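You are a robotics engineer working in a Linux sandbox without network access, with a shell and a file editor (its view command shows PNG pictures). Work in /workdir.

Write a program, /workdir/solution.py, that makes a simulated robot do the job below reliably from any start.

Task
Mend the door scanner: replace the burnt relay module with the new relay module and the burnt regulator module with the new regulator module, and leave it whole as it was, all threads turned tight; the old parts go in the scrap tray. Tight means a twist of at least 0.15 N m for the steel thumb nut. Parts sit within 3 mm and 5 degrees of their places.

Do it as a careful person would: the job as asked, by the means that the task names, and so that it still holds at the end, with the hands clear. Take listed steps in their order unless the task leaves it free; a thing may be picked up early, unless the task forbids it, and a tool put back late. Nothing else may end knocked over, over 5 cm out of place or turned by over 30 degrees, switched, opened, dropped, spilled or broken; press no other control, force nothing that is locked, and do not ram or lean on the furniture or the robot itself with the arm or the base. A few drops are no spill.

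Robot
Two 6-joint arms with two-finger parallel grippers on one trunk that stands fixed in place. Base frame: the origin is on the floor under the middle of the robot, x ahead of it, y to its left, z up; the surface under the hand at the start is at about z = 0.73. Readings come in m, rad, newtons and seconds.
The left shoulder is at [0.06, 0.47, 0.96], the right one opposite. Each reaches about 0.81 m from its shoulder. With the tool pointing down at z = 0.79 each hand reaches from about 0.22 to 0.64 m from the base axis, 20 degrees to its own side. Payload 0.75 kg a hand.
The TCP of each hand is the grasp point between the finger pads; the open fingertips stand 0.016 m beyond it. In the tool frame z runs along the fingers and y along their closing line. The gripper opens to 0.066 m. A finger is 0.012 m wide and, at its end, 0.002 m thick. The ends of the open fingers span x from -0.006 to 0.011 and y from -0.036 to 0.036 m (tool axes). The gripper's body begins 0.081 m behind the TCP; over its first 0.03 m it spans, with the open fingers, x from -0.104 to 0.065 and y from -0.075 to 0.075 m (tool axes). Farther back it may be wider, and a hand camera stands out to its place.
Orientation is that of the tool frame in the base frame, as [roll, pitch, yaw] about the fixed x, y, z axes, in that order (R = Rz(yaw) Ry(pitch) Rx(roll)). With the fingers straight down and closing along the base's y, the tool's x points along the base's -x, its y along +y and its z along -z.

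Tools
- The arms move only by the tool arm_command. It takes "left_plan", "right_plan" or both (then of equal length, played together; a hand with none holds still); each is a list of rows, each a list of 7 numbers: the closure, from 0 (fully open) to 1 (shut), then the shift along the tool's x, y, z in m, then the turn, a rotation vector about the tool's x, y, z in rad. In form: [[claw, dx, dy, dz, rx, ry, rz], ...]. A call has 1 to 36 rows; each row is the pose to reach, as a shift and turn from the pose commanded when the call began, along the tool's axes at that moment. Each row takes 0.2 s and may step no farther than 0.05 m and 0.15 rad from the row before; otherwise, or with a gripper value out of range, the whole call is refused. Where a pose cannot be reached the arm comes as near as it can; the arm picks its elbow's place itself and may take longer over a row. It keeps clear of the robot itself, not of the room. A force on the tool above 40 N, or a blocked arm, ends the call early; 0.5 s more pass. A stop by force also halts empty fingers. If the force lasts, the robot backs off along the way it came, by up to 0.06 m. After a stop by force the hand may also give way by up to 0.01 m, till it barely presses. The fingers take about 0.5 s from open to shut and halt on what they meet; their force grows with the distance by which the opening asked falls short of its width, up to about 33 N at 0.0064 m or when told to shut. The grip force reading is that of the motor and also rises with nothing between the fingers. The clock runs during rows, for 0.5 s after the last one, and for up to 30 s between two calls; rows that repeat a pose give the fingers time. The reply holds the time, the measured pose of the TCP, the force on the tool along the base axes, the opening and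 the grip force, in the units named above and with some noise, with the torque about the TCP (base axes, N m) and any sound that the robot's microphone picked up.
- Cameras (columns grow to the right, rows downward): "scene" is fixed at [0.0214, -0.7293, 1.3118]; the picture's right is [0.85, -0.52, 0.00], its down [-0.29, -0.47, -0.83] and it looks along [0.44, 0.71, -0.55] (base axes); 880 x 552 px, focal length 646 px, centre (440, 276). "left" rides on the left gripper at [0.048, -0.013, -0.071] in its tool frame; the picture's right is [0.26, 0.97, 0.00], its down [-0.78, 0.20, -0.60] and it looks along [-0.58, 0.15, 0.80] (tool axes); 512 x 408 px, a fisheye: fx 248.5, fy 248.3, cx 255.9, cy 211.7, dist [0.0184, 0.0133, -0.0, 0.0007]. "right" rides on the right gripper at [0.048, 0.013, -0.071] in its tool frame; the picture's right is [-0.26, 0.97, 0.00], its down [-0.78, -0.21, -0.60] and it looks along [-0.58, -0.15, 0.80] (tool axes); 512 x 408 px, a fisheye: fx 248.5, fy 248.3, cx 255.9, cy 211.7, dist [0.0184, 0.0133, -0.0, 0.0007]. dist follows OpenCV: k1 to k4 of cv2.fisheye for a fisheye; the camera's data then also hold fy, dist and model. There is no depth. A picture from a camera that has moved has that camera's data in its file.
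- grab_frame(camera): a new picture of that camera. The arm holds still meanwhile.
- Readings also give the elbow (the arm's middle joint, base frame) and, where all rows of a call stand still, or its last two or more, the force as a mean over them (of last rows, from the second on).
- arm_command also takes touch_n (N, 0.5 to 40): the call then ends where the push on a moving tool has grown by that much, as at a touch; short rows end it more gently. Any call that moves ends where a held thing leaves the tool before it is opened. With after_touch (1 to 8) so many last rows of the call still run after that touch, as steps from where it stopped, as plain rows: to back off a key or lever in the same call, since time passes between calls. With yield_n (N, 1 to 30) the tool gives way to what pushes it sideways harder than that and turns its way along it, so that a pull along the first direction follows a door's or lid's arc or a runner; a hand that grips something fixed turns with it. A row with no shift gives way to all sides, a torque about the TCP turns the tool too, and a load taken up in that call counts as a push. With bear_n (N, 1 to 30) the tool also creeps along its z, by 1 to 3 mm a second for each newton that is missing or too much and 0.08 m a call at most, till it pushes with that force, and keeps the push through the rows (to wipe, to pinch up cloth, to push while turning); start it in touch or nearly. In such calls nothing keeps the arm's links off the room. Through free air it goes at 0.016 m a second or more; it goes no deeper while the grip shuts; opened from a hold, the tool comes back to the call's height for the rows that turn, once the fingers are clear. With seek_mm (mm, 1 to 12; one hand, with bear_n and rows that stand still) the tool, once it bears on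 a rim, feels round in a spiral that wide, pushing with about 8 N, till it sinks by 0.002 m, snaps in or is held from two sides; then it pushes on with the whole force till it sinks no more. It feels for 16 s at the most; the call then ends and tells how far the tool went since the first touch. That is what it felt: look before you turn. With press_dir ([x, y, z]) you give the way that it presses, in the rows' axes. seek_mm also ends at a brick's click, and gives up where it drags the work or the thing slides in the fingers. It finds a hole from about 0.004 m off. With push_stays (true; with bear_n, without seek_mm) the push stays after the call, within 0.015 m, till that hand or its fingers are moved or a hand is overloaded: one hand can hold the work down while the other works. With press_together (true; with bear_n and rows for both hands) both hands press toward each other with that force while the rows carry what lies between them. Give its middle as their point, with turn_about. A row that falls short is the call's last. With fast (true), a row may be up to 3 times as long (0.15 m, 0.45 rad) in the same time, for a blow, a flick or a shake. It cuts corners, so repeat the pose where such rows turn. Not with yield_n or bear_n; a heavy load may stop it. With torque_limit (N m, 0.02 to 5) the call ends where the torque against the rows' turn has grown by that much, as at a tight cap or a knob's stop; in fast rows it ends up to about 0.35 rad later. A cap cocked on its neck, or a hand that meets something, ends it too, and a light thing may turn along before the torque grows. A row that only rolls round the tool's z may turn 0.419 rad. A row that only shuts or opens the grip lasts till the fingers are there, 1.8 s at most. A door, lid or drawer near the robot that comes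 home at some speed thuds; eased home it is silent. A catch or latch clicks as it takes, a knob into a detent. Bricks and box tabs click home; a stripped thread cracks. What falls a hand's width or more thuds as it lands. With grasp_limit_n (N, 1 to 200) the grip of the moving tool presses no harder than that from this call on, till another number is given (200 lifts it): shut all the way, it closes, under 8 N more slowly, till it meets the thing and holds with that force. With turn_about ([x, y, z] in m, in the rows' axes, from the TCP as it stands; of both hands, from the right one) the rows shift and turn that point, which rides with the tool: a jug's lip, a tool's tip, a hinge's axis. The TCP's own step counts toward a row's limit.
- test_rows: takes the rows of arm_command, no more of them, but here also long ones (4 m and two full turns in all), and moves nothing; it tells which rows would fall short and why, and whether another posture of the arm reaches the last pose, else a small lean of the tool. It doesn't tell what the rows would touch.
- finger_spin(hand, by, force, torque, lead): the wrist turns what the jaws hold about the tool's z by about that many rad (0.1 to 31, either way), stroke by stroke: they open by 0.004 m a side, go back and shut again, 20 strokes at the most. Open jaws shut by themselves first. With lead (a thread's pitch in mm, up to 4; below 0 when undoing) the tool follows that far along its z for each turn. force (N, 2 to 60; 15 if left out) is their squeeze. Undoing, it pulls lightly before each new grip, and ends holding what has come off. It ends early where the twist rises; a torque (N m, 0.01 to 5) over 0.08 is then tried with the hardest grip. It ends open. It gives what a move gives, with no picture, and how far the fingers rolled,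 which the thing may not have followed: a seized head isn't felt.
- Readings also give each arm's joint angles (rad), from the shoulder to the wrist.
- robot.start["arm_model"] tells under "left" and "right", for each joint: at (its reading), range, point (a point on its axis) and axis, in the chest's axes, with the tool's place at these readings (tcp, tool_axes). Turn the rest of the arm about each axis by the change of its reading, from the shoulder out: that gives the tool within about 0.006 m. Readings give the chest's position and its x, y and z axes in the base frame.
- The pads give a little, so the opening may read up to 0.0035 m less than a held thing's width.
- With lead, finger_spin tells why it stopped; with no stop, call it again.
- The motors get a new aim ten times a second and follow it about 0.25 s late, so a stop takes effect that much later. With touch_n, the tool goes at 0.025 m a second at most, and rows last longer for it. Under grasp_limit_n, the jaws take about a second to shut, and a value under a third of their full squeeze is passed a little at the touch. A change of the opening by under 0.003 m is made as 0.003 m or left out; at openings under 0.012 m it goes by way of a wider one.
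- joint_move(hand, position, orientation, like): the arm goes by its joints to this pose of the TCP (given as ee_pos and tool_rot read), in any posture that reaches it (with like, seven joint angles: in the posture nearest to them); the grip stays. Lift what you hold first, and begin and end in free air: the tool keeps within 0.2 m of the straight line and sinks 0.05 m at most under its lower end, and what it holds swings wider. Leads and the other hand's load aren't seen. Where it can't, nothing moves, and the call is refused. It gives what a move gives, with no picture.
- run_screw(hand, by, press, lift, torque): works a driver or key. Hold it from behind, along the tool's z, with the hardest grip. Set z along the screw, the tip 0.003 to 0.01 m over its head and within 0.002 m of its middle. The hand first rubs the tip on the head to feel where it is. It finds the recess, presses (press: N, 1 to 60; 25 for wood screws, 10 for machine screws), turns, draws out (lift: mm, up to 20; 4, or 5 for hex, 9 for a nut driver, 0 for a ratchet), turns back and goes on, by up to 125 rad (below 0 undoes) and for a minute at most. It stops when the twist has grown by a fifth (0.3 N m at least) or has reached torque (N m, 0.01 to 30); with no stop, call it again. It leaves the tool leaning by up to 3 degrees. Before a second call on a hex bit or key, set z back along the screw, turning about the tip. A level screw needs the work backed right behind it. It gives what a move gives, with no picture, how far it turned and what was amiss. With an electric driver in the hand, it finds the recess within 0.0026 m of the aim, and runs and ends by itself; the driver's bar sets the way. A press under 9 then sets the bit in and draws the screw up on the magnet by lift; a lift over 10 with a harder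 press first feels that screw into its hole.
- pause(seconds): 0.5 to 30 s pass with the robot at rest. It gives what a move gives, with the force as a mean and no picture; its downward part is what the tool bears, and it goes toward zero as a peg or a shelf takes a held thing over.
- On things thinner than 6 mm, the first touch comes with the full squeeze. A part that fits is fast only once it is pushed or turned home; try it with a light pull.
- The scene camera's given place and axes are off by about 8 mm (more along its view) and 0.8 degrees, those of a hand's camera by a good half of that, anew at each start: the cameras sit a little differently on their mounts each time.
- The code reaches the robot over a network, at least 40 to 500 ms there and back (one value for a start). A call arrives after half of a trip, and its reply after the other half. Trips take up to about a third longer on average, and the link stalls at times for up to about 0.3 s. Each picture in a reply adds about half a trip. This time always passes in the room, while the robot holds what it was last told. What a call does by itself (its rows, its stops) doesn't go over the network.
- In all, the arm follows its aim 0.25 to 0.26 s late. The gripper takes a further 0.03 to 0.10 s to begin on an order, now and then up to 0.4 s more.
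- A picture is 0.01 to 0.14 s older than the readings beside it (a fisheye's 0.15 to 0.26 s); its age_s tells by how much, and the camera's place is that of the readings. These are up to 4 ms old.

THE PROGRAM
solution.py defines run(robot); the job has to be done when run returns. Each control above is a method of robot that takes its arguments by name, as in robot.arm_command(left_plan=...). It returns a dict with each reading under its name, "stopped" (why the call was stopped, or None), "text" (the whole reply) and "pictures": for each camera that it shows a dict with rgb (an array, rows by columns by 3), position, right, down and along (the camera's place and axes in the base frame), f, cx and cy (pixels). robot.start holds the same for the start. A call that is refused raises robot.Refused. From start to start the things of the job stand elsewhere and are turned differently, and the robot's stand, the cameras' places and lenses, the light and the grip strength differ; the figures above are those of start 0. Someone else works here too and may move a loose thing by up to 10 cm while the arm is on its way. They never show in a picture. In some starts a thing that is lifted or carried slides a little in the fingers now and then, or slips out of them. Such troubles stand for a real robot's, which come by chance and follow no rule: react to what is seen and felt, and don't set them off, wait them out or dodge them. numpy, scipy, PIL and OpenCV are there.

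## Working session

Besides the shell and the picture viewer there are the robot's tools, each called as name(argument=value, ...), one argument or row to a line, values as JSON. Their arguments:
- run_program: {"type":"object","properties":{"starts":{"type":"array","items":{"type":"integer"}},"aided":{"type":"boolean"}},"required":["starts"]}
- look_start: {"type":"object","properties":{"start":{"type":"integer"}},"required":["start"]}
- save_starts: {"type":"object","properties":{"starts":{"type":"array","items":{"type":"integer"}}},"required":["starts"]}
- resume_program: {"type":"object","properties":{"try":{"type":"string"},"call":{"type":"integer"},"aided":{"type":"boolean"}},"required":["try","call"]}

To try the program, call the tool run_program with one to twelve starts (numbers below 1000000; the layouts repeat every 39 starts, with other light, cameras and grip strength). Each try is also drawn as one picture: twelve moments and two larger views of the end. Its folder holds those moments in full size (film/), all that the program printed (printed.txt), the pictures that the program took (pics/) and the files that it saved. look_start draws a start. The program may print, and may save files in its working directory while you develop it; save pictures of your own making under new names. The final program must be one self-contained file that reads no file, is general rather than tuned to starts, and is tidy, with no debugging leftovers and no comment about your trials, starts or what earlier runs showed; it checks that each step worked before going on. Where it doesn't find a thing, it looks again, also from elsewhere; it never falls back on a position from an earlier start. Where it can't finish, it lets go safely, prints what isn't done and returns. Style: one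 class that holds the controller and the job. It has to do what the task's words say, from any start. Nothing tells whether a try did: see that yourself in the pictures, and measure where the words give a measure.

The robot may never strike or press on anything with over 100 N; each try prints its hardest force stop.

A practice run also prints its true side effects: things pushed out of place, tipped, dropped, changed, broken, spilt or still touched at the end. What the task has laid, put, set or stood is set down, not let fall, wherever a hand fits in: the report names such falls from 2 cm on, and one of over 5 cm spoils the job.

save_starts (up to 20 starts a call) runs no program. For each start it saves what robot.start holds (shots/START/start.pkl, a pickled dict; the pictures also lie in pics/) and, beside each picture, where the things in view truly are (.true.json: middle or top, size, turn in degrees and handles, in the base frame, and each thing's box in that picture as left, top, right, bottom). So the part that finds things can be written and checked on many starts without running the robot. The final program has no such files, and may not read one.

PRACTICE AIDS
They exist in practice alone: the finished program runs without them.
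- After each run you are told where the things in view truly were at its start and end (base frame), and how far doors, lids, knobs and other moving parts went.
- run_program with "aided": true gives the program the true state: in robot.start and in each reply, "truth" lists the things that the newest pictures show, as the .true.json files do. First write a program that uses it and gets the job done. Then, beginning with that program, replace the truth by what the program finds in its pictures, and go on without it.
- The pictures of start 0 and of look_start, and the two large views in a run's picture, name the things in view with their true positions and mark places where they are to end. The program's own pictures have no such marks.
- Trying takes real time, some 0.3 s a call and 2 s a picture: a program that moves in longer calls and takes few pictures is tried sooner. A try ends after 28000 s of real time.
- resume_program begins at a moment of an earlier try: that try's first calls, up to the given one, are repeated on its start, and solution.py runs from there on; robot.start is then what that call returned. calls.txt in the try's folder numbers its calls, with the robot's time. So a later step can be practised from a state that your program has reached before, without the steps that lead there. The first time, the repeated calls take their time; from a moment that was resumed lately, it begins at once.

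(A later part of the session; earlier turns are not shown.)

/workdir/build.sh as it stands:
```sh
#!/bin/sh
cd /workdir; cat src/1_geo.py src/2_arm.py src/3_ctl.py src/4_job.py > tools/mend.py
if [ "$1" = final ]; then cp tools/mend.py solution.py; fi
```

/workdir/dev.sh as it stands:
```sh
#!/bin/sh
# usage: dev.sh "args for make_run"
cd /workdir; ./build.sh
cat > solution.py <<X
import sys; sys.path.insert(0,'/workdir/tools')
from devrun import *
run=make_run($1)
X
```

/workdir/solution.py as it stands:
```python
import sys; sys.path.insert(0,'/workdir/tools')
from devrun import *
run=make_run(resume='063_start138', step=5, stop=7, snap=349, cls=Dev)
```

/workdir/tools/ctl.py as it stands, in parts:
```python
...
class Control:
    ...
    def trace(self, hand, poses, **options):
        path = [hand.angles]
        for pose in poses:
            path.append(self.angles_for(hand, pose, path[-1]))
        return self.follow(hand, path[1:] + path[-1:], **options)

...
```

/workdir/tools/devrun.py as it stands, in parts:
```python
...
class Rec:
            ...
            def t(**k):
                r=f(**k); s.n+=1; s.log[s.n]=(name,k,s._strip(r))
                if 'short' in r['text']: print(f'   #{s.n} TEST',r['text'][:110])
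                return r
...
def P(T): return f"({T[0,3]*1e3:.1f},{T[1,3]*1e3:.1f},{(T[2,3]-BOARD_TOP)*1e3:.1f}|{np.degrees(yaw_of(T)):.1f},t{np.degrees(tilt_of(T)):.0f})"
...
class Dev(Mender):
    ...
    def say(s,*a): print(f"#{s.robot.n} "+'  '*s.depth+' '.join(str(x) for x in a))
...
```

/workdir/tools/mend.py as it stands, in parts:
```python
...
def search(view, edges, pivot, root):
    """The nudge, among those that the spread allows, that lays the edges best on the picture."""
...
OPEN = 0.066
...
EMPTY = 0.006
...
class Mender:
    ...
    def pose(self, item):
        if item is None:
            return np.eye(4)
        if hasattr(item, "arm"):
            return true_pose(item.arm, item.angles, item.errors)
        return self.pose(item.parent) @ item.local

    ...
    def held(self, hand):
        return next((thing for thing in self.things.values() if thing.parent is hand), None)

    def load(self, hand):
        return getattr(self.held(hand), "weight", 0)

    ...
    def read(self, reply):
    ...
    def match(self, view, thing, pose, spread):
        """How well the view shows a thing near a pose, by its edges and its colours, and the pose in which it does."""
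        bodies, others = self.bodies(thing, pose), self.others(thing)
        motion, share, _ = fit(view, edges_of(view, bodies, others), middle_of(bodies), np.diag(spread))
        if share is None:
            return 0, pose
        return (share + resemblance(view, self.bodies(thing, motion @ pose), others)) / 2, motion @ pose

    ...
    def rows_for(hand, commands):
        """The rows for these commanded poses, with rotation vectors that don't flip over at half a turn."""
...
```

```bash
cd /workdir && cp -r src backup/src_065 && cat > tools/slips.py <<'E'
import glob,re,pickle,numpy as np
for d in sorted(glob.glob('/workdir/runs/0[3-9]*/trace.txt')):
    L=open(d).read().split('\n'); name=d.split('/')[-2]
    for i,l in enumerate(L):
        if 'slipped out' not in l: continue
        n=int(re.match(r'\s*#(\d+)',L[i+1])[1])
        try: log=pickle.load(open(d.replace('trace.txt','log.pkl'),'rb'))
        except Exception: continue
        _,k,r=log[n]
        if 'left_plan' not in k and 'right_plan' not in k: continue
        h='left' if 'left_plan' in k else 'right'
        g=[m for m in log if m<n and log[m][0]=='arm_command' and 'grasp_limit_n' in log[m][1] and h+'_plan' in log[m][1] and log[m][1][h+'_plan'][-1][0]==1]
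        if not g: continue
        g=max(g); ctx=[x for x in L[:i] if re.search('set_down|slip_on|wiggle_in|pick ',x)][-1].split()[1]
        print(name,n,l.split('the ')[1].split(' has')[0],ctx,'t',round(r['time_s']-log[g][2]['time_s'],1),'rows',len(k[h+'_plan']),np.round(np.array(k[h+'_plan'][-1][1:4])*1e3),(r['stopped'] or '')[:18],'ee',np.round(np.array(r[h+'_ee_pos'])*1e3),'from',np.round(np.array(log[g][2][h+'_ee_pos'])*1e3),r.get('heard',''))
E
./py tools/slips.py
```

```text
035_start0 197 left nut set_down t 7.8 rows 6 [ 67. -71.   4.] stopped in row 5 ( ee [281.  81. 845.] from [364.  76. 824.] 
035_start25 265 cover set_down t 3.0 rows 10 [ -1.  -2. -94.] stopped in row 10  ee [366.  -0. 875.] from [368.  -0. 798.] 
035_start28 319 coil board set_down t 4.9 rows 9 [-101. -116.   19.] stopped in row 9 ( ee [487. 104. 852.] from [375.   0. 806.] 
035_start28 653 coil board slip_on t 5.5 rows 9 [ -99. -132.    7.] stopped in row 8 ( ee [374.  -6. 862.] from [497.  98. 767.] 
035_start28 8081 cover set_down t 1.6 rows 4 [ -2.  -2. -14.] stopped in row 4 ( ee [ 511. -198.  817.] from [ 509. -202.  796.] 
035_start7 726 coil board slip_on t 58.7 rows 2 [ 3. -2. 16.]  ee [370.   2. 842.] from [ 391. -222.  769.] 
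035_start7 933 left nut slip_on t 3.3 rows 11 [  1.  -5. -88.] stopped in row 11  ee [394. 230. 846.] from [394. 232. 762.] 
036_start28 655 coil board slip_on t 5.5 rows 9 [-100. -132.    8.] stopped in row 9 ( ee [373.  -6. 859.] from [496. 100. 768.] 
037_start41 634 cover slip_on t 2.4 rows 11 [ -0.  -5. -98.] stopped in row 6 ( ee [ 505. -155.  846.] from [ 505. -154.  795.] 
037_start43 818 right nut slip_on t 3.0 rows 11 [   4.    2. -100.] stopped in row 9 ( ee [479. -93. 834.] from [480. -91. 760.] 
038_start56 239 left nut set_down t 1.9 rows 5 [-31.  -4. -30.] stopped in row 4 ( ee [360. -63. 842.] from [361. -64. 821.] 
046_start59 683 cover slip_on t 2.3 rows 11 [  -2.   -6. -102.] stopped in row 6 ( ee [ 497. -113.  837.] from [ 496. -114.  794.] 
046_start60 649 coil board slip_on t 5.9 rows 9 [-107. -123.    7.] stopped in row 9 ( ee [361. -10. 860.] from [485.  97. 770.] 
046_start63 639 left nut slip_on t 2.7 rows 11 [ -1.  -4. -98.] stopped in row 8 ( ee [364. 174. 828.] from [365. 172. 760.] 
046_start64 154 left nut set_down t 7.2 rows 7 [71. 79.  5.] stopped in row 1 ( ee [365.  79. 854.] from [358.  80. 830.] 
046_start64 684 left nut slip_on t 2.6 rows 11 [  6.  -4. -95.] stopped in row 8 ( ee [373. 197. 834.] from [374. 198. 764.] 
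046_start68 274 cover set_down t 3.1 rows 10 [ -3.   2. -94.] stopped in row 10  ee [376. -14. 879.] from [375. -16. 800.] 
049_start85 608 coil board slip_on t 12.4 rows 2 [-4. -2. -6.] stopped in row 2 ( ee [371.   2. 843.] from [ 342. -230.  768.] 
061_start122 754 cover set_down t 2.7 rows 9 [ -8.   4. -76.] stopped in row 9 ( ee [367. -13. 890.] from [369. -13. 830.] 
061_start122 784 cover set_down t 2.2 rows 9 [  8.  -2. -76.] stopped in row 6 ( ee [361. -20. 872.] from [360. -20. 829.] 
062_start124 657 cover slip_on t 5.4 rows 9 [-108.  135.   20.] stopped in row 7 ( ee [377.  -8. 882.] from [ 497. -111.  796.] 
062_start127 306 right nut set_down t 11.2 rows 8 [ 3. -3. 83.] stopped in row 6 ( ee [ 488. -230.  772.] from [374. -70. 826.] 
062_start132 576 coil board slip_on t 4.4 rows 9 [-95. 128.   4.] stopped in row 5 ( ee [416. -33. 855.] from [491. -99. 770.] 
063_start136 744 cover slip_on t 2.5 rows 11 [ -3.   4. -88.] stopped in row 6 ( ee [498. 111. 849.] from [496. 112. 794.] 
063_start136 906 right nut slip_on t 5.7 rows 8 [57. 87. 10.] stopped in row 8 ( ee [ 407. -112.  848.] from [ 462. -193.  761.] 
063_start138 343 right nut set_down t 5.5 rows 8 [ -2.  -1. -35.] stopped in row 8 ( ee [379. -64. 845.] from [377. -69. 826.] 
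```

```bash
cd /workdir && cat >> tools/devrun.py <<'E'
class LiftDropper(Dropper):
    """drops the parts that slip by themselves, in the lift (negative share) or on the way"""
    def choose(s):
        rng=np.random.default_rng(int(abs(s.hands[0].skew).sum()*1e9)%2**31)
        c=[(n,k) for n in('cover','coil board','left nut','right nut') for k in(1,2)]
        return {c[i]:(-round(0.3+0.7*rng.random(),2) if rng.random()<0.7 else round(0.8+0.2*rng.random(),2)) for i in rng.permutation(len(c))[:5]}
    def send(s,hand,commands,**o):
        a=getattr(s,'armed',None)
        if a is None or a>=0 or not s.held(hand): return super().send(hand,commands,**o)
        if (commands[-1]-hand.command)[2,3]<0.015: return Dev.send(s,hand,commands,**o)
        k=int(-a*(len(commands)-3)); s.armed=None
        rows=s.rows_for(hand,commands[:k+2]); key=hand.name+'_plan'
        for r in rows[key][k:]: r[0]=max(0,1-(hand.width+0.008)/OPEN)
        name=s.held(hand).name
        s.say('INJECT lift drop',name,'at',P(s.pose(s.held(hand))),'row',k,'of',len(commands))
        s.read(s.robot.arm_command(**rows,**o)); hand.command=commands[k+1]; hand.resting=False
        s.read(s.robot.arm_command(**s.rows_for(hand,[hand.command]*3)))
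        if hand.width<EMPTY: raise RuntimeError(f"the {name} was DROPPED in the lift")
        s.say('caught again')
        return Dev.send(s,hand,commands[k+1:],**o)
    def seek(s,things):
        if s.setbacks>3 and any(t.lost for t in things) and sum("can't find" in t for t in s.troubles)>=3: raise KeyError('gave up early')
        return super().seek(things)
E
./dev.sh "cls=LiftDropper"
```

```text
(no output)
```

run_program(
  starts=[146,147,148,149,150,151,152,153],
  aided=true,
)

```text
start 146: the program ran to its end; ended at 1782 s after 1034 calls; force stops 0; side effects: none; picture: runs/066_start146/film.png
truly, at the start (base frame, m): scanner cover middle [0.468, 0.035, 0.774], turned -90.0 degrees; new relay module middle [0.494, 0.217, 0.753], turned 42.0 degrees; new regulator module middle [0.302, 0.348, 0.753], turned -114.0 degrees; steel thumb nut middle [0.468, 0.101, 0.808], turned -90.0 degrees; steel thumb nut middle [0.468, -0.031, 0.808], turned -90.0 degrees; door scrap top [0.379, -0.265, 0.745], turned -90.0 degrees; scrap tray middle [0.379, -0.265, 0.755], turned -90.0 degrees; scanner back plate middle [0.468, 0.035, 0.776], turned -90.0 degrees; grey project board middle [0.456, 0.035, 0.735], turned -90.0 degrees
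truly, at the end (base frame, m): scanner cover middle [0.466, 0.036, 0.774], turned -90.0 degrees; steel thumb nut middle [0.466, 0.103, 0.808], turned -77.0 degrees; steel thumb nut middle [0.465, -0.029, 0.808], turned -67.0 degrees; burnt relay module middle [0.379, -0.232, 0.757], turned -91.0 degrees; burnt regulator module middle [0.378, -0.297, 0.757], turned -90.0 degrees; door scrap top [0.379, -0.265, 0.745], turned -90.0 degrees; scrap tray middle [0.379, -0.265, 0.755], turned -90.0 degrees; scanner back plate middle [0.465, 0.037, 0.776], turned -90.0 degrees; grey project board middle [0.456, 0.035, 0.735], turned -90.0 degrees
SUMMARY
#251 Trouble: the right nut was DROPPED in the lift
#331 Trouble: the coil board was DROPPED in the lift
#365 Trouble: the coil board was DROPPED in the lift
#708 Trouble: the cover was DROPPED in the lift
#793 Trouble: the left nut was DROPPED
#1034 The scanner is mended.
END calls 1034 time 1782.4 cpu 319.785848468

start 147: the program ran to its end; ended at 1750 s after 1082 calls; force stops 0; side effects: none; picture: runs/066_start147/film.png
truly, at the start (base frame, m): scanner cover middle [0.469, -0.065, 0.774], turned -90.0 degrees; new relay module middle [0.337, 0.125, 0.753], turned 65.0 degrees; new regulator module middle [0.432, 0.145, 0.753], turned -109.0 degrees; steel thumb nut middle [0.468, 0.001, 0.808], turned -90.0 degrees; steel thumb nut middle [0.469, -0.131, 0.808], turned -90.0 degrees; door scrap top [0.379, -0.365, 0.745], turned -90.0 degrees; scrap tray middle [0.379, -0.365, 0.755], turned -90.0 degrees; scanner back plate middle [0.469, -0.065, 0.776], turned -90.0 degrees; grey project board middle [0.456, -0.065, 0.735], turned -90.0 degrees; leaflet middle [0.731, -0.072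, 0.863], turned -90.0 degrees
truly, at the end (base frame, m): scanner cover middle [0.47, -0.064, 0.774], turned -91.0 degrees; steel thumb nut middle [0.472, 0.002, 0.808], turned -61.0 degrees; steel thumb nut middle [0.469, -0.13, 0.808], turned -125.0 degrees; burnt relay module middle [0.378, -0.332, 0.757], turned -90.0 degrees; burnt regulator module middle [0.378, -0.396, 0.757], turned -90.0 degrees; door scrap top [0.379, -0.365, 0.745], turned -90.0 degrees; scrap tray middle [0.379, -0.365, 0.755], turned -90.0 degrees; scanner back plate middle [0.471, -0.064, 0.776], turned -91.0 degrees; grey project board middle [0.456, -0.065, 0.735], turned -90.0 degrees
SUMMARY
#274 Trouble: the right nut was DROPPED
#310 Trouble: the cover was DROPPED in the lift
#341 Trouble: the cover was DROPPED in the lift
#743 Trouble: the left nut was DROPPED
#893 Trouble: the right nut was DROPPED
#1082 The scanner is mended.
END calls 1082 time 1749.7 cpu 309.619908551

start 148: the program ran to its end; ended at 1697 s after 1003 calls; force stops 0; side effects: none; picture: runs/066_start148/film.png
truly, at the start (base frame, m): scanner cover middle [0.418, -0.115, 0.774], turned -90.0 degrees; new relay module middle [0.267, 0.012, 0.753], turned 111.0 degrees; new regulator module middle [0.408, 0.11, 0.753], turned -52.0 degrees; steel thumb nut middle [0.418, -0.049, 0.808], turned -90.0 degrees; steel thumb nut middle [0.418, -0.181, 0.808], turned -90.0 degrees; door scrap top [0.329, -0.415, 0.745], turned -90.0 degrees; scrap tray middle [0.329, -0.415, 0.755], turned -90.0 degrees; scanner back plate middle [0.418, -0.115, 0.776], turned -90.0 degrees; grey project board middle [0.406, -0.115, 0.735], turned -90.0 degrees; leaflet middle [0.676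, -0.115, 0.863], turned -90.0 degrees
truly, at the end (base frame, m): scanner cover middle [0.42, -0.114, 0.774], turned -90.0 degrees; steel thumb nut middle [0.419, -0.049, 0.808], turned -99.0 degrees; steel thumb nut middle [0.418, -0.181, 0.808], turned -40.0 degrees; burnt relay module middle [0.33, -0.381, 0.757], turned -91.0 degrees; burnt regulator module middle [0.33, -0.448, 0.757], turned -90.0 degrees; door scrap top [0.329, -0.415, 0.745], turned -90.0 degrees; scrap tray middle [0.329, -0.415, 0.755], turned -90.0 degrees; scanner back plate middle [0.419, -0.115, 0.776], turned -90.0 degrees; grey project board middle [0.406, -0.115, 0.735], turned -90.0 degrees; leaflet middle [0.676, -0.115, 0.863], turned -90.0 degrees; blue plug middle [0.424, 0.642, 0.736], turned 90.0 degrees
SUMMARY
#278 Trouble: the right nut was DROPPED in the lift
#299 Trouble: the right nut was DROPPED in the lift
#352 Trouble: the cover was DROPPED in the lift
#410 Trouble: the coil board was DROPPED
#739 Trouble: the left nut was DROPPED
#1003 The scanner is mended.
END calls 1003 time 1696.8 cpu 300.79142761400004

start 149: the program ran to its end; ended at 2004 s after 1244 calls; force stops 0; side effects: none; picture: runs/066_start149/film.png
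truly, at the start (base frame, m): scanner cover middle [0.468, 0.035, 0.774], turned -90.0 degrees; new relay module middle [0.303, 0.198, 0.753], turned -108.0 degrees; new regulator module middle [0.431, 0.261, 0.753], turned 154.0 degrees; steel thumb nut middle [0.468, 0.101, 0.808], turned -90.0 degrees; steel thumb nut middle [0.468, -0.031, 0.808], turned -90.0 degrees; door scrap top [0.379, -0.265, 0.745], turned -90.0 degrees; scanner back plate middle [0.468, 0.035, 0.776], turned -90.0 degrees; grey project board middle [0.456, 0.035, 0.735], turned -90.0 degrees; scrap tray middle [0.379, -0.265, 0.755], turned -90.0 degrees; leaflet middle [0.734, 0.038, 0.863], turned -90.0 degrees
truly, at the end (base frame, m): scanner cover middle [0.464, 0.04, 0.774], turned -90.0 degrees; steel thumb nut middle [0.463, 0.105, 0.808], turned -116.0 degrees; steel thumb nut middle [0.464, -0.027, 0.808], turned -43.0 degrees; burnt relay module middle [0.381, -0.231, 0.757], turned -91.0 degrees; burnt regulator module middle [0.38, -0.297, 0.757], turned -90.0 degrees; door scrap top [0.379, -0.265, 0.745], turned -90.0 degrees; scrap tray middle [0.379, -0.265, 0.755], turned -90.0 degrees; scanner back plate middle [0.464, 0.039, 0.776], turned -90.0 degrees; grey project board middle [0.456, 0.035, 0.735], turned -90.0 degrees
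SUMMARY
#180 Trouble: the left nut was DROPPED in the lift
#289 Trouble: the right nut was DROPPED
#321 Trouble: the cover was DROPPED in the lift
#387 Trouble: the coil board was DROPPED
#678 Trouble: the coil board was DROPPED
#762 Trouble: the fingers missed the coil board
#805 Trouble: the fingers missed the coil board
#1244 The scanner is mended.
END calls 1244 time 2003.8 cpu 400.638377938

start 150: the program ran to its end; ended at 1920 s after 1009 calls; force stops 0; side effects: none; picture: runs/066_start150/film.png
truly, at the start (base frame, m): scanner cover middle [0.418, -0.015, 0.774], turned -90.0 degrees; new relay module middle [0.36, 0.161, 0.753], turned -160.0 degrees; new regulator module middle [0.398, 0.288, 0.753], turned 180.0 degrees; steel thumb nut middle [0.418, 0.051, 0.808], turned -90.0 degrees; steel thumb nut middle [0.418, -0.081, 0.808], turned -90.0 degrees; door scrap top [0.329, -0.315, 0.745], turned -90.0 degrees; scanner back plate middle [0.418, -0.015, 0.776], turned -90.0 degrees; grey project board middle [0.406, -0.015, 0.735], turned -90.0 degrees; scrap tray middle [0.329, -0.315, 0.755], turned -90.0 degrees; leaflet middle [0.678, -0.01, 0.863], turned -90.0 degrees
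truly, at the end (base frame, m): scanner cover middle [0.419, -0.015, 0.774], turned -89.0 degrees; steel thumb nut middle [0.417, 0.051, 0.808], turned -104.0 degrees; steel thumb nut middle [0.419, -0.081, 0.808], turned -28.0 degrees; burnt relay module middle [0.329, -0.281, 0.757], turned -91.0 degrees; burnt regulator module middle [0.331, -0.348, 0.757], turned -90.0 degrees; door scrap top [0.329, -0.315, 0.745], turned -90.0 degrees; scrap tray middle [0.329, -0.315, 0.755], turned -90.0 degrees; scanner back plate middle [0.418, -0.015, 0.776], turned -89.0 degrees; grey project board middle [0.406, -0.015, 0.735], turned -90.0 degrees
SUMMARY
#172 Trouble: the left nut was DROPPED
#266 Trouble: the right nut was DROPPED in the lift
#316 Trouble: the cover has slipped out of the fingers
#351 Trouble: the cover was DROPPED in the lift
#408 Trouble: the coil board was DROPPED in the lift
#772 Trouble: the left nut was DROPPED
#1009 The scanner is mended.
END calls 1009 time 1919.5 cpu 336.563943506

start 151: the program ran to its end; ended at 1859 s after 1017 calls; force stops 0; side effects: none; picture: runs/066_start151/film.png
truly, at the start (base frame, m): scanner cover middle [0.468, 0.035, 0.774], turned -90.0 degrees; new relay module middle [0.332, 0.159, 0.753], turned -153.0 degrees; new regulator module middle [0.445, 0.284, 0.753], turned 143.0 degrees; steel thumb nut middle [0.468, 0.101, 0.808], turned -90.0 degrees; steel thumb nut middle [0.469, -0.031, 0.808], turned -90.0 degrees; door scrap top [0.379, -0.265, 0.745], turned -90.0 degrees; scrap tray middle [0.379, -0.265, 0.755], turned -90.0 degrees; scanner back plate middle [0.468, 0.035, 0.776], turned -90.0 degrees; grey project board middle [0.456, 0.035, 0.735], turned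 -90.0 degrees
truly, at the end (base frame, m): scanner cover middle [0.464, 0.036, 0.774], turned -90.0 degrees; steel thumb nut middle [0.465, 0.102, 0.808], turned -109.0 degrees; steel thumb nut middle [0.464, -0.03, 0.808], turned -36.0 degrees; burnt relay module middle [0.378, -0.232, 0.757], turned -91.0 degrees; burnt regulator module middle [0.38, -0.296, 0.757], turned -91.0 degrees; door scrap top [0.379, -0.265, 0.745], turned -90.0 degrees; scrap tray middle [0.379, -0.265, 0.755], turned -90.0 degrees; scanner back plate middle [0.464, 0.036, 0.776], turned -91.0 degrees; grey project board middle [0.456, 0.035, 0.735], turned -90.0 degrees
SUMMARY
#250 Trouble: the right nut was DROPPED in the lift
#298 Trouble: the cover was DROPPED in the lift
#334 Trouble: the cover was DROPPED in the lift
#394 Trouble: the coil board was DROPPED in the lift
#705 Trouble: the cover isn't where it was
#775 Trouble: the left nut was DROPPED in the lift
#1017 The scanner is mended.
END calls 1017 time 1858.9 cpu 315.800196848

start 152: the program ran to its end; ended at 2020 s after 1049 calls; force stops 0; side effects: none; picture: runs/066_start152/film.png
truly, at the start (base frame, m): scanner cover middle [0.518, 0.085, 0.774], turned -90.0 degrees; new relay module middle [0.401, 0.283, 0.753], turned -73.0 degrees; new regulator module middle [0.379, 0.381, 0.753], turned 117.0 degrees; steel thumb nut middle [0.518, 0.151, 0.808], turned -90.0 degrees; steel thumb nut middle [0.518, 0.019, 0.808], turned -90.0 degrees; door scrap top [0.429, -0.215, 0.745], turned -90.0 degrees; scrap tray middle [0.429, -0.215, 0.755], turned -90.0 degrees; scanner back plate middle [0.518, 0.085, 0.776], turned -90.0 degrees; grey project board middle [0.506, 0.085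, 0.735], turned -90.0 degrees
truly, at the end (base frame, m): scanner cover middle [0.52, 0.086, 0.774], turned -91.0 degrees; steel thumb nut middle [0.521, 0.152, 0.808], turned -108.0 degrees; steel thumb nut middle [0.518, 0.02, 0.808], turned -26.0 degrees; burnt relay module middle [0.428, -0.181, 0.757], turned -90.0 degrees; burnt regulator module middle [0.429, -0.246, 0.757], turned -90.0 degrees; door scrap top [0.429, -0.215, 0.745], turned -90.0 degrees; scrap tray middle [0.429, -0.215, 0.755], turned -90.0 degrees; scanner back plate middle [0.519, 0.086, 0.776], turned -91.0 degrees; grey project board middle [0.506, 0.085, 0.735], turned -90.0 degrees
SUMMARY
#171 Trouble: the left nut was DROPPED in the lift
#282 Trouble: the right nut was DROPPED
#317 Trouble: the cover was DROPPED in the lift
#347 Trouble: the cover was DROPPED in the lift
#720 Trouble: the cover has slipped out of the fingers
#885 Trouble: the right nut was DROPPED in the lift
#1049 The scanner is mended.
END calls 1049 time 2019.6 cpu 319.06002641400005

start 153: the program ran to its end; ended at 1754 s after 1043 calls; force stops 0; side effects: none; picture: runs/066_start153/film.png
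truly, at the start (base frame, m): scanner cover middle [0.419, -0.065, 0.774], turned -90.0 degrees; new relay module middle [0.332, 0.018, 0.753], turned 13.0 degrees; new regulator module middle [0.376, 0.252, 0.753], turned 79.0 degrees; steel thumb nut middle [0.418, 0.001, 0.808], turned -90.0 degrees; steel thumb nut middle [0.419, -0.131, 0.808], turned -90.0 degrees; door scrap top [0.329, -0.365, 0.745], turned -90.0 degrees; scrap tray middle [0.329, -0.365, 0.755], turned -90.0 degrees; scanner back plate middle [0.419, -0.065, 0.776], turned -90.0 degrees; grey project board middle [0.406, -0.065, 0.735], turned -90.0 degrees; leaflet middle [0.681, -0.077, 0.863], turned -90.0 degrees
truly, at the end (base frame, m): scanner cover middle [0.419, -0.065, 0.774], turned -89.0 degrees; steel thumb nut middle [0.417, 0.001, 0.808], turned -126.0 degrees; steel thumb nut middle [0.42, -0.131, 0.808], turned -27.0 degrees; burnt relay module middle [0.328, -0.333, 0.757], turned -90.0 degrees; burnt regulator module middle [0.328, -0.397, 0.757], turned -91.0 degrees; door scrap top [0.329, -0.365, 0.745], turned -90.0 degrees; scrap tray middle [0.329, -0.365, 0.755], turned -90.0 degrees; scanner back plate middle [0.419, -0.065, 0.776], turned -89.0 degrees; grey project board middle [0.406, -0.065, 0.735], turned -90.0 degrees; leaflet middle [0.681, -0.077, 0.863], turned -90.0 degrees; blue plug middle [0.424, 0.692, 0.736], turned 90.0 degrees
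SUMMARY
#198 Trouble: the left nut was DROPPED
#292 Trouble: the right nut was DROPPED
#616 Trouble: the coil board was DROPPED in the lift
#693 Trouble: the cover was DROPPED in the lift
#755 Trouble: the left nut was DROPPED in the lift
#1043 The scanner is mended.
END calls 1043 time 1753.5 cpu 301.077504959
```

```bash
cd /workdir && ./build.sh final && ./py tools/unused.py; awk 'length>120' solution.py | wc -l; wc -l solution.py; grep -n "^import\|^from" solution.py; grep -n "THR\|open(\|pickle\|truth\|debug\|TODO" solution.py | head -20
```

```text
unused ['run', '__init__']
attrs ['position', 'orientation', 'like']
0
1730 solution.py
7:from contextlib import suppress
8:from functools import cache
9:from itertools import combinations, islice, product
10:from operator import itemgetter
11:from types import SimpleNamespace
13:import cv2
14:import numpy as np
15:from scipy.linalg import block_diag
16:from scipy.spatial.transform import Rotation
667:THREAD = 6 * MM
672:    return (nut.seat[2, 3] + THREAD - nut.local[2, 3]) / PITCH
1153:            self.attach(thing, self.scanner, raised(thing.seat, THREAD))
1500:        nut.local = raised(nut.seat, np.clip(height - nut.seat[2, 3], 0, THREAD))
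1638:        self.attach(nut, self.scanner, raised(nut.seat, THREAD))
1648:        while turns_on(nut) < THREAD / PITCH - 1.1:
```

```bash
cd /workdir && sed -n 1,420p solution.py
```

```text
"""Mend the door scanner: swap its two burnt modules for the new ones and close it up again.

The arms are soft and their readings are off, so all fine work goes by the hand cameras: models of the parts are
fitted to the edges in each picture, and one Kalman filter keeps the parts' poses together with the arms' errors.
A hand's pose is that of the point midway between its fingertips.
"""
from contextlib import suppress
from functools import cache
from itertools import combinations, islice, product
from operator import itemgetter
from types import SimpleNamespace

import cv2
import numpy as np
from scipy.linalg import block_diag
from scipy.spatial.transform import Rotation

MM = 0.001
UP = np.array([0.0, 0.0, 1.0])
DOWN = np.diag([-1.0, 1.0, -1.0])
BOARD_TOP = 0.741
BOARD_COLOUR = (110, 125, 140)
first_of = itemgetter(0)


# Poses

def turn(vector):
    return Rotation.from_rotvec(vector).as_matrix()


def turn_of(matrix):
    return Rotation.from_matrix(matrix[:3, :3]).as_rotvec()


def yaw_of(pose):
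    return np.arctan2(pose[1, 0] - pose[0, 1], pose[0, 0] + pose[1, 1])


def frame(place=(0, 0, 0), axes=np.eye(3)):
    pose = np.eye(4)
    pose[:3, :3], pose[:3, 3] = axes, place
    return pose


def standing(place, yaw=0.0, height=BOARD_TOP):
    return frame((place[0], place[1], height), turn(yaw * UP))


def inverse(pose):
    return frame(-pose[:3, :3].T @ pose[:3, 3], pose[:3, :3].T)


def apply(pose, points):
    return np.asarray(points) @ pose[:3, :3].T + pose[:3, 3]


def unit(vectors):
    return vectors / (np.linalg.norm(vectors, axis=-1, keepdims=True) + 1e-12)


def nudge(step, pivot):
    """The motion that turns by step[3:] about the pivot and shifts by step[:3]."""
    axes = turn(step[3:])
    return frame(pivot + step[:3] - axes @ pivot, axes)


def moved(pose, shift, twist=(0, 0, 0)):
    return nudge(np.r_[shift, twist], pose[:3, 3]) @ pose


def raised(pose, height):
    return moved(pose, height * UP)


def backed(pose, distance):
    return pose @ frame(-distance * UP)


def tilt_of(pose):
    return np.arccos(np.clip(pose[2, 2], -1, 1))


def difference(goal, pose):
    """The shift and turn, in the outer frame's axes, that lead from a pose to a goal."""
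    return np.r_[goal[:3, 3] - pose[:3, 3], turn_of(goal[:3, :3] @ pose[:3, :3].T)]


def spiral(count, gap):
    """Level shifts that begin with none and spread evenly outward."""
    numbers = np.arange(count)
    return gap * np.sqrt(numbers)[:, None] * np.c_[np.cos(2.4 * numbers), np.sin(2.4 * numbers), 0 * numbers]


def carried(lever):
    """What turns a nudge about one point into the same nudge about a point this far from it."""
    return np.block([[np.eye(3), np.cross(np.eye(3), lever).T], [np.zeros((3, 3)), np.eye(3)]])


# Shapes. A solid is a row: round or not, middle, half sizes, colour, and the weight of its edges in a fit, which is
# negative for bare metal, whose brightness can't be foretold. A body is a pair of solids and their pose.

def block(x, y, across, along, foot, top, colour=(0, 0, 0), weight=1):
    return [0, *(MM * np.array([x, y, (foot + top) / 2, across / 2, along / 2, (top - foot) / 2])), *colour, weight]


def disc(x, y, diameter, foot, top, colour, weight=1):
    return [1, *block(x, y, diameter, diameter, foot, top, colour, weight)[1:]]


def bounds(bodies):
    """The lowest and the highest corner of the upright box round bodies."""
    signs = np.array(list(product((-1, 1), repeat=3)))[:, None]
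    points = np.vstack([apply(pose, solids[:, 1:4] + signs * solids[:, 4:7]).reshape(-1, 3) for solids, pose in bodies])
    return points.min(0), points.max(0)


def middle_of(bodies):
    return np.mean(bounds(bodies), 0)


def gap_between(box, other):
    return np.maximum(other[0] - box[1], box[0] - other[1])[..., :2].max(-1)


def crossings(solids, pose, origins, directions):
    """How far rays go till they enter, and till they leave, the extent of each solid along each of its axes."""
    origin = apply(inverse(pose), origins)[:, None] - solids[:, 1:4]
    way = (directions @ pose[:3, :3] + 1e-12)[:, None]
    middle, half = -origin / way, solids[:, 4:7] / np.abs(way)
    near, far = middle - half, middle + half
    discs = solids[:, 0] == 1
    flat = (way[..., :2] ** 2).sum(-1)
    closest = -(origin[:, discs, :2] * way[..., :2]).sum(-1) / flat
    chord = closest ** 2 - ((origin[:, discs, :2] ** 2).sum(-1) - solids[discs, 4] ** 2) / flat
    chord = np.where(chord > 0, np.sqrt(np.abs(chord)), -np.inf)
    near[:, discs, :2], far[:, discs, :2] = (closest - chord)[..., None], (closest + chord)[..., None]
    return near, far


def cast(eye, directions, bodies):
    """Depth, colour and face number of what rays meet first among bodies."""
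    count = len(directions)
    depth, colour, face = np.full(count, np.inf), np.full((count, 3), BOARD_COLOUR, float), np.full(count, -1)
    for number, (solids, pose) in enumerate(bodies):
        near, far = crossings(solids, pose, eye[None], directions)
        enter = near.max(-1)
        enter[(enter > far.min(-1)) | (enter < 0)] = np.inf
        first, each = enter.argmin(1), np.arange(count)
        side, nearer = near[each, first].argmax(-1), enter[each, first] < depth
        depth[nearer] = enter[each, first][nearer]
        colour[nearer] = (solids[first, 7:10] * np.where(np.abs(pose[2, side]) > 0.7, 1, 0.7)[:, None])[nearer]
        face[nearer] = (1000 * number + 3 * first + side)[nearer]
    return depth, colour, face


def overlap(points, way, bodies, margin=0.0):
    """How far points must go this way to be past all bodies by a margin."""
    most = -np.inf
    for solids, pose in bodies:
        solids = solids + margin * np.isin(np.arange(11), (4, 5, 6))
        size = np.linalg.norm(np.abs(solids[:, 1:4]) + solids[:, 4:7], axis=1).max()
        passing = np.linalg.norm(np.cross(points - pose[:3, 3], way), axis=1) < size
        near, far = crossings(solids, pose, points[passing], way[None])
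        most = far.min(-1)[far.min(-1) > near.max(-1)].max(initial=most)
    return most


def outline(solids, eye, spacing):
    """Points, tangents and solid numbers along the edges of solids, as seen from an eye in their frame."""
    points, tangents, owners = [], [], []
    for number, solid in enumerate(solids):
        middle, half = solid[1:4], solid[4:7]
        step = spacing * np.linalg.norm(middle - eye)
        levels = (1, -1) if half[2] > 0.3 * MM else (1,)
        lines = []
        if solid[0]:
            angle = np.linspace(0, 2 * np.pi, max(10, int(2 * np.pi * half[0] / step)), endpoint=False)
            ring = np.c_[np.cos(angle), np.sin(angle), 0 * angle]
            for level in levels:
                points.append(middle + half * (ring + level * UP))
                tangents.append(np.cross(UP, ring))
            towards = eye - middle
            spread = np.arccos(half[0] / max(half[0], np.hypot(*towards[:2])))
            for angle in np.arctan2(towards[1], towards[0]) + np.array([-spread, spread]):
                lines.append(([np.cos(angle), np.sin(angle), 0], 2))
        else:
            for a in (-1, 1):
                lines += [([0, a, level], 0) for level in levels] + [([a, 0, level], 1) for level in levels]
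                lines += [([a, b, 0], 2) for b in (-1, 1)]
        for corner, axis in lines:
            count = min(int(2 * half[axis] / step + 0.3), 40)
            along = (np.arange(count) + 0.7) / (count + 0.4) * 2 - 1
            points.append(middle + half * (corner + along[:, None] * np.eye(3)[axis]))
            tangents.append(np.tile(np.eye(3)[axis], (count, 1)))
        owners += [number] * (sum(map(len, points)) - len(owners))
    return np.vstack(points), np.vstack(tangents), np.array(owners, int)


def skeleton(bodies):
    """Points along all edges of bodies."""
    return np.vstack([apply(pose, outline(solids, 10 * UP, 0.0008)[0]) for solids, pose in bodies] + [np.zeros((0, 3))])


def struts(corners, count):
    """Points along the lines between all corners of a convex shape."""
    return np.vstack([np.linspace(first, last, count) for first, last in combinations(corners, 2)])


def lying(solids, tilt):
    """The pose in which solids, tilted by this rotation vector, rest on the origin."""
    points = skeleton([(solids, frame(axes=turn(tilt)))])
    return frame(-np.r_[(points.min(0) + points.max(0))[:2] / 2, points[:, 2].min()], turn(tilt))


# Pictures

def project(lens, points):
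    """Pixels of points given in a fisheye's frame."""
    side = np.hypot(points[:, 0], points[:, 1]) + 1e-12
    angle = np.arctan2(side, points[:, 2])
    radius = angle * np.polyval([*lens["dist"][::-1], 1], angle ** 2)
    return points[:, :2] * (radius / side)[:, None] * [lens["f"], lens["fy"]] + [lens["cx"], lens["cy"]]


def rays(lens, pixels):
    """Unit rays in a fisheye's frame through pixels."""
    flat = (pixels - [lens["cx"], lens["cy"]]) / [lens["f"], lens["fy"]]
    angle = radius = np.linalg.norm(flat, axis=1) + 1e-12
    for _ in range(8):
        angle = radius / np.polyval([*lens["dist"][::-1], 1], angle ** 2)
    return np.c_[flat * (np.sin(angle) / radius)[:, None], np.cos(angle)]


def pixels_of(view, points):
    return project(view.lens, apply(inverse(view.pose), points))


def tone(rgb):
    """Log colours, with brightness counting less than hue so that shadows matter little."""
    logs = np.log(np.asarray(rgb, np.float32) + 12)
    return logs - 0.6 * logs.mean(-1, keepdims=True)


def sample(image, pixels):
    pixels = pixels.astype(np.float32)
    return cv2.remap(image, pixels[..., 0], pixels[..., 1], cv2.INTER_LINEAR, borderMode=cv2.BORDER_REPLICATE)


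def contrast(change, expected):
    """The part of a change of tone that is as expected, and the size expected; where none is, any change will do."""
    size, grey = np.linalg.norm(expected, axis=-1), expected.mean(-1, keepdims=True)
    hue = expected - grey
    way = unit(hue + grey * np.minimum(grey ** 2 / ((hue ** 2).mean(-1, keepdims=True) + 1e-9), 1))
    along = np.where(size > 0, (change * way).sum(-1), np.linalg.norm(change, axis=-1))
    return along, np.where(size > 0, np.minimum(size, 0.7), 0.3)


def edges_seen(view, bodies, others, spacing=0.016):
    """The bodies' edge points that the view should show, with the change of tone expected across each."""
    eye, found = view.pose[:3, 3], []
    for number, (solids, pose) in enumerate(bodies):
        point, tangent, owner = outline(solids, apply(inverse(pose), eye), spacing)
        found.append((apply(pose, point), tangent @ pose[:3, :3].T, 1000 * number + 3 * owner, solids[owner, 10]))
    points, tangents, owners, weights = map(np.concatenate, zip(*found))
    pixels = pixels_of(view, points)
    along = pixels_of(view, points + MM * tangents) - pixels
    normals, reach = unit(along[:, ::-1] * [1, -1]), np.linalg.norm(points - eye, axis=1)
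    beside = pixels + np.array([-2.2, -0.15, 0.15, 2.2])[:, None, None] * normals
    depth, colour, face = cast(eye, rays(view.lens, beside.reshape(-1, 2)) @ view.pose[:3, :3].T, bodies + others)
    depth, colour, face = depth.reshape(4, -1), colour.reshape(4, -1, 3), face.reshape(4, -1)
    own = ((face >= owners) & (face < owners + 3) & (np.abs(depth - reach) < 2 * MM))[1:3].any(0)
    change = (tone(colour[2]) - tone(colour[1])) * (weights > 0)[:, None]
    alone = np.abs(colour[[0, 3]] - colour[[1, 2]]).max((0, 2)) < 1
    size = np.where(weights < 0, 1, np.linalg.norm(change, axis=1))
    weights = np.abs(weights) * np.where(alone, 1, 0.3) * np.minimum(size / 0.4, 1) ** 2
    keep = own & (face[1] != face[2]) & (size > 0.05)
    keep &= (sample(view.clear, pixels[None])[0] > 0) & (np.linalg.norm(along, axis=1) * reach > 0.06)
    return SimpleNamespace(points=points[keep], normals=normals[keep], change=change[keep], owners=owners[keep],
                           weights=weights[keep])


def edges_of(view, bodies, others):
    """The edges of bodies that move as one among others, as a function of their motion."""
    return lambda motion: edges_seen(view, [(solids, motion @ pose) for solids, pose in bodies], others)


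def slopes(view, points, pivot):
    """Pixels of points, and how they shift with each part of a nudge."""
    pixels = pixels_of(view, points)
    shifted = [pixels_of(view, apply(nudge(step, pivot), points)) for step in 1e-5 * np.eye(6)]
    return pixels, (np.stack(shifted, -1) - pixels[..., None]) / 1e-5


def measure(view, edges, pixels, span):
    """How far along its normal each edge lies from its pixel, and how clearly it shows."""
    steps = np.arange(-span - 2, span + 2.1, 0.5)
    each = np.arange(len(pixels))
    line = pixels[:, None] + steps[:, None] * edges.normals[:, None]
    aside = edges.normals[:, None, ::-1] * [1, -1]
    profile = sum(sample(view.rgb, line + k * aside) for k in (-1, 0, 1)) / 3
    change = tone(profile[:, 4:]) - tone(profile[:, :-4])
    response, size = contrast(change, edges.change[:, None])
    match = response / (np.linalg.norm(change, axis=2) + 1e-6)
    peak = (response[:, 1:-1] >= response[:, :-2]) & (response[:, 1:-1] >= response[:, 2:])
    clarity = (np.clip(response / (0.03 + 0.35 * size), 0, 1) * np.clip(2 * match - 0.5, 0, 1))[:, 1:-1] * peak
    best = (clarity * np.exp(-0.5 * (steps[3:-3] / span) ** 2)).argmax(1)
    local = profile[each[:, None], np.clip(best[:, None] + 3 + np.arange(-5, 6), 0, len(steps) - 1)]
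    rise = np.einsum("nsc,nc->ns", np.diff(local, axis=1), unit(local[:, 8] - local[:, 2]))
    rise = np.clip(rise - 0.3 * rise.max(1, keepdims=True), 0, None) ** 2
    offset = steps[best + 3] + (rise * (np.arange(-4.5, 5) / 2)).sum(1) / (rise.sum(1) + 1e-9)
    return offset, clarity[each, best]


def search(view, edges, pivot, root):
    """The nudge, among those that the spread allows, that lays the edges best on the picture."""
    rng = np.random.default_rng(0)
    pixels, slope = slopes(view, edges.points, pivot)
    width = np.sqrt(((slope @ root) ** 2).sum((1, 2)).mean())
    best, scale = np.zeros((1, 6)), 1.0
    while width * scale > 1.2:
        blur = np.clip(width * scale / 5, 1, 3)
        tries = best[rng.integers(len(best), size=1000)] + scale * rng.normal(size=(1000, 6))
        tries[:len(best)] = best
        few = rng.permutation(len(pixels))[:200]
        smooth = cv2.GaussianBlur(view.tones, (0, 0), blur)
        spots = pixels[few] + np.tensordot(tries @ root.T, slope[few], (1, 2))
        across = (0.7 + blur) * edges.normals[few]
        response, size = contrast(sample(smooth, spots + across) - sample(smooth, spots - across), edges.change[few])
        score = np.clip(response / (0.03 + 0.5 * size), -0.2, 1) @ edges.weights[few] / edges.weights[few].sum()
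        best = tries[np.argsort(0.004 * (tries ** 2).sum(1) - score)[:15]]
        scale *= 0.55
    return root @ best[0]


def share_of(edges, found):
    """The share of edges found, in which the few short ones that fix a long thing's place count as much as the rest."""
    moments = [(edges.normals.T * weights) @ edges.normals + 0.03 * weights.sum() * np.eye(2)
               for weights in (edges.weights * found, edges.weights)]
    return np.sqrt(np.linalg.det(moments[0]) / np.linalg.det(moments[1]))


def fit(view, model, pivot, root, motion=None):
    """Move a model till its edges lie on the view's picture, beginning with the given motion or with a search.

    root is a square root of the covariance of the nudge about the pivot. Returns the motion, the share of the edges
    found in place (None if they are out of sight), and the covariance that is left.
    """
    unseen = np.eye(4), None, root @ root.T
    if motion is None:
        edges = model(np.eye(4))
        if len(edges.points) < 12:
            return unseen
        motion = nudge(search(view, edges, pivot, root), pivot)
    for spans in ((4, 3, 3), (2.5, 2, 2)):
        edges, start = model(motion), inverse(motion)
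        if len(edges.points) < 12:
            return unseen
        for span in spans:
            pixels, slope = slopes(view, apply(motion @ start, edges.points), apply(motion, pivot))
            offsets, found = measure(view, edges, pixels, span)
            rows = np.einsum("ni,nij->nj", edges.normals, slope) @ root
            gone = np.linalg.solve(root, np.r_[apply(motion, pivot) - pivot, turn_of(motion)])
            step = np.zeros(6)
            for _ in range(5):
                weighted = rows.T * edges.weights * found / (1 + ((offsets - rows @ step) / (0.35 * span)) ** 2) ** 2
                normal = weighted @ rows + np.eye(6)
                step = np.linalg.solve(normal, weighted @ offsets - gone)
            motion = nudge(root @ step, apply(motion, pivot)) @ motion
    return motion, share_of(edges, found * (np.abs(offsets - rows @ step) < 1)), root @ np.linalg.inv(normal) @ root.T


def resemblance(view, bodies, others):
    """The correlation between the picture's colours and those expected of bodies, in what the others don't explain."""
    corners = pixels_of(view, np.array(list(product(*zip(*bounds(bodies))))))
    pixels = np.array(list(product(*np.linspace(corners.min(0), corners.max(0), 30).T)))
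    pixels = pixels[sample(view.clear, pixels[None])[0] > 0]
    if len(pixels) < 200:
        return 0
    directions = rays(view.lens, pixels) @ view.pose[:3, :3].T
    tones = [tone(cast(view.pose[:3, 3], directions, each)[1]) for each in (others, bodies + others)]
    tones.append(sample(view.tones, pixels[None])[0])
    without, expected, seen = (unit((each - each.mean(0)).ravel()) for each in tones)
    return unit(expected - (expected @ without) * without) @ unit(seen - (seen @ without) * without)


def grain(tones):
    """How clearly and in which direction tones change, whichever side is the brighter."""
    rows, columns = np.gradient(tones, axis=(0, 1))
    doubled = ((rows + 1j * columns) ** 2).sum(2)
    return np.dstack([doubled.real, doubled.imag]) / (np.abs(doubled)[..., None] + 0.001)


def correlate(image, pattern):
    return sum(cv2.filter2D(image[..., k], -1, pattern[..., k]) for k in range(image.shape[2]))


def relief(view, bodies):
    """For each pixel, how high over the board the bodies stand there or right beside it."""
    pixels = np.indices(view.clear.shape)[::-1, 2::4, 2::4]
    directions = rays(view.lens, pixels.reshape(2, -1).T) @ view.pose[:3, :3].T
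    depth = cast(view.pose[:3, 3], directions, bodies)[0]
    heights = np.where(depth < np.inf, view.pose[2, 3] + depth * directions[:, 2] - BOARD_TOP, 0)
    return cv2.resize(cv2.dilate(heights.reshape(pixels.shape[1:]), np.ones((3, 3))), view.clear.shape[::-1])


def look_alikes(view, known, bodies, area, level, count):
    """Scores and poses of the spots in an area, this far over the board, that look most like the bodies from above.

    Where the relief of the known things is higher than that, the picture is passed over.
    """
    cell, eye = np.linalg.norm(bounds(bodies)[1][:2]) / 12, 50 * UP
    across = cell * np.arange(-16, 17)
    directions = unit(np.array(list(product(across, across, [0]))) - eye)
    depth, _, face = cast(eye, directions, bodies)
    height = BOARD_TOP + level + eye[2] - np.median(depth[face >= 0])
    xs, ys = (np.arange(first - 8 * cell, last + 8 * cell, cell) for first, last in zip(*area))
    grid = np.stack(np.meshgrid(xs, ys, [height], indexing="ij"), -1)[:, :, 0]
    pixels = pixels_of(view, grid.reshape(-1, 3)).reshape(len(xs), len(ys), 2)
    clear = (sample(view.clear, pixels) > 0) & (sample(known, pixels) < level + 0.005)
```

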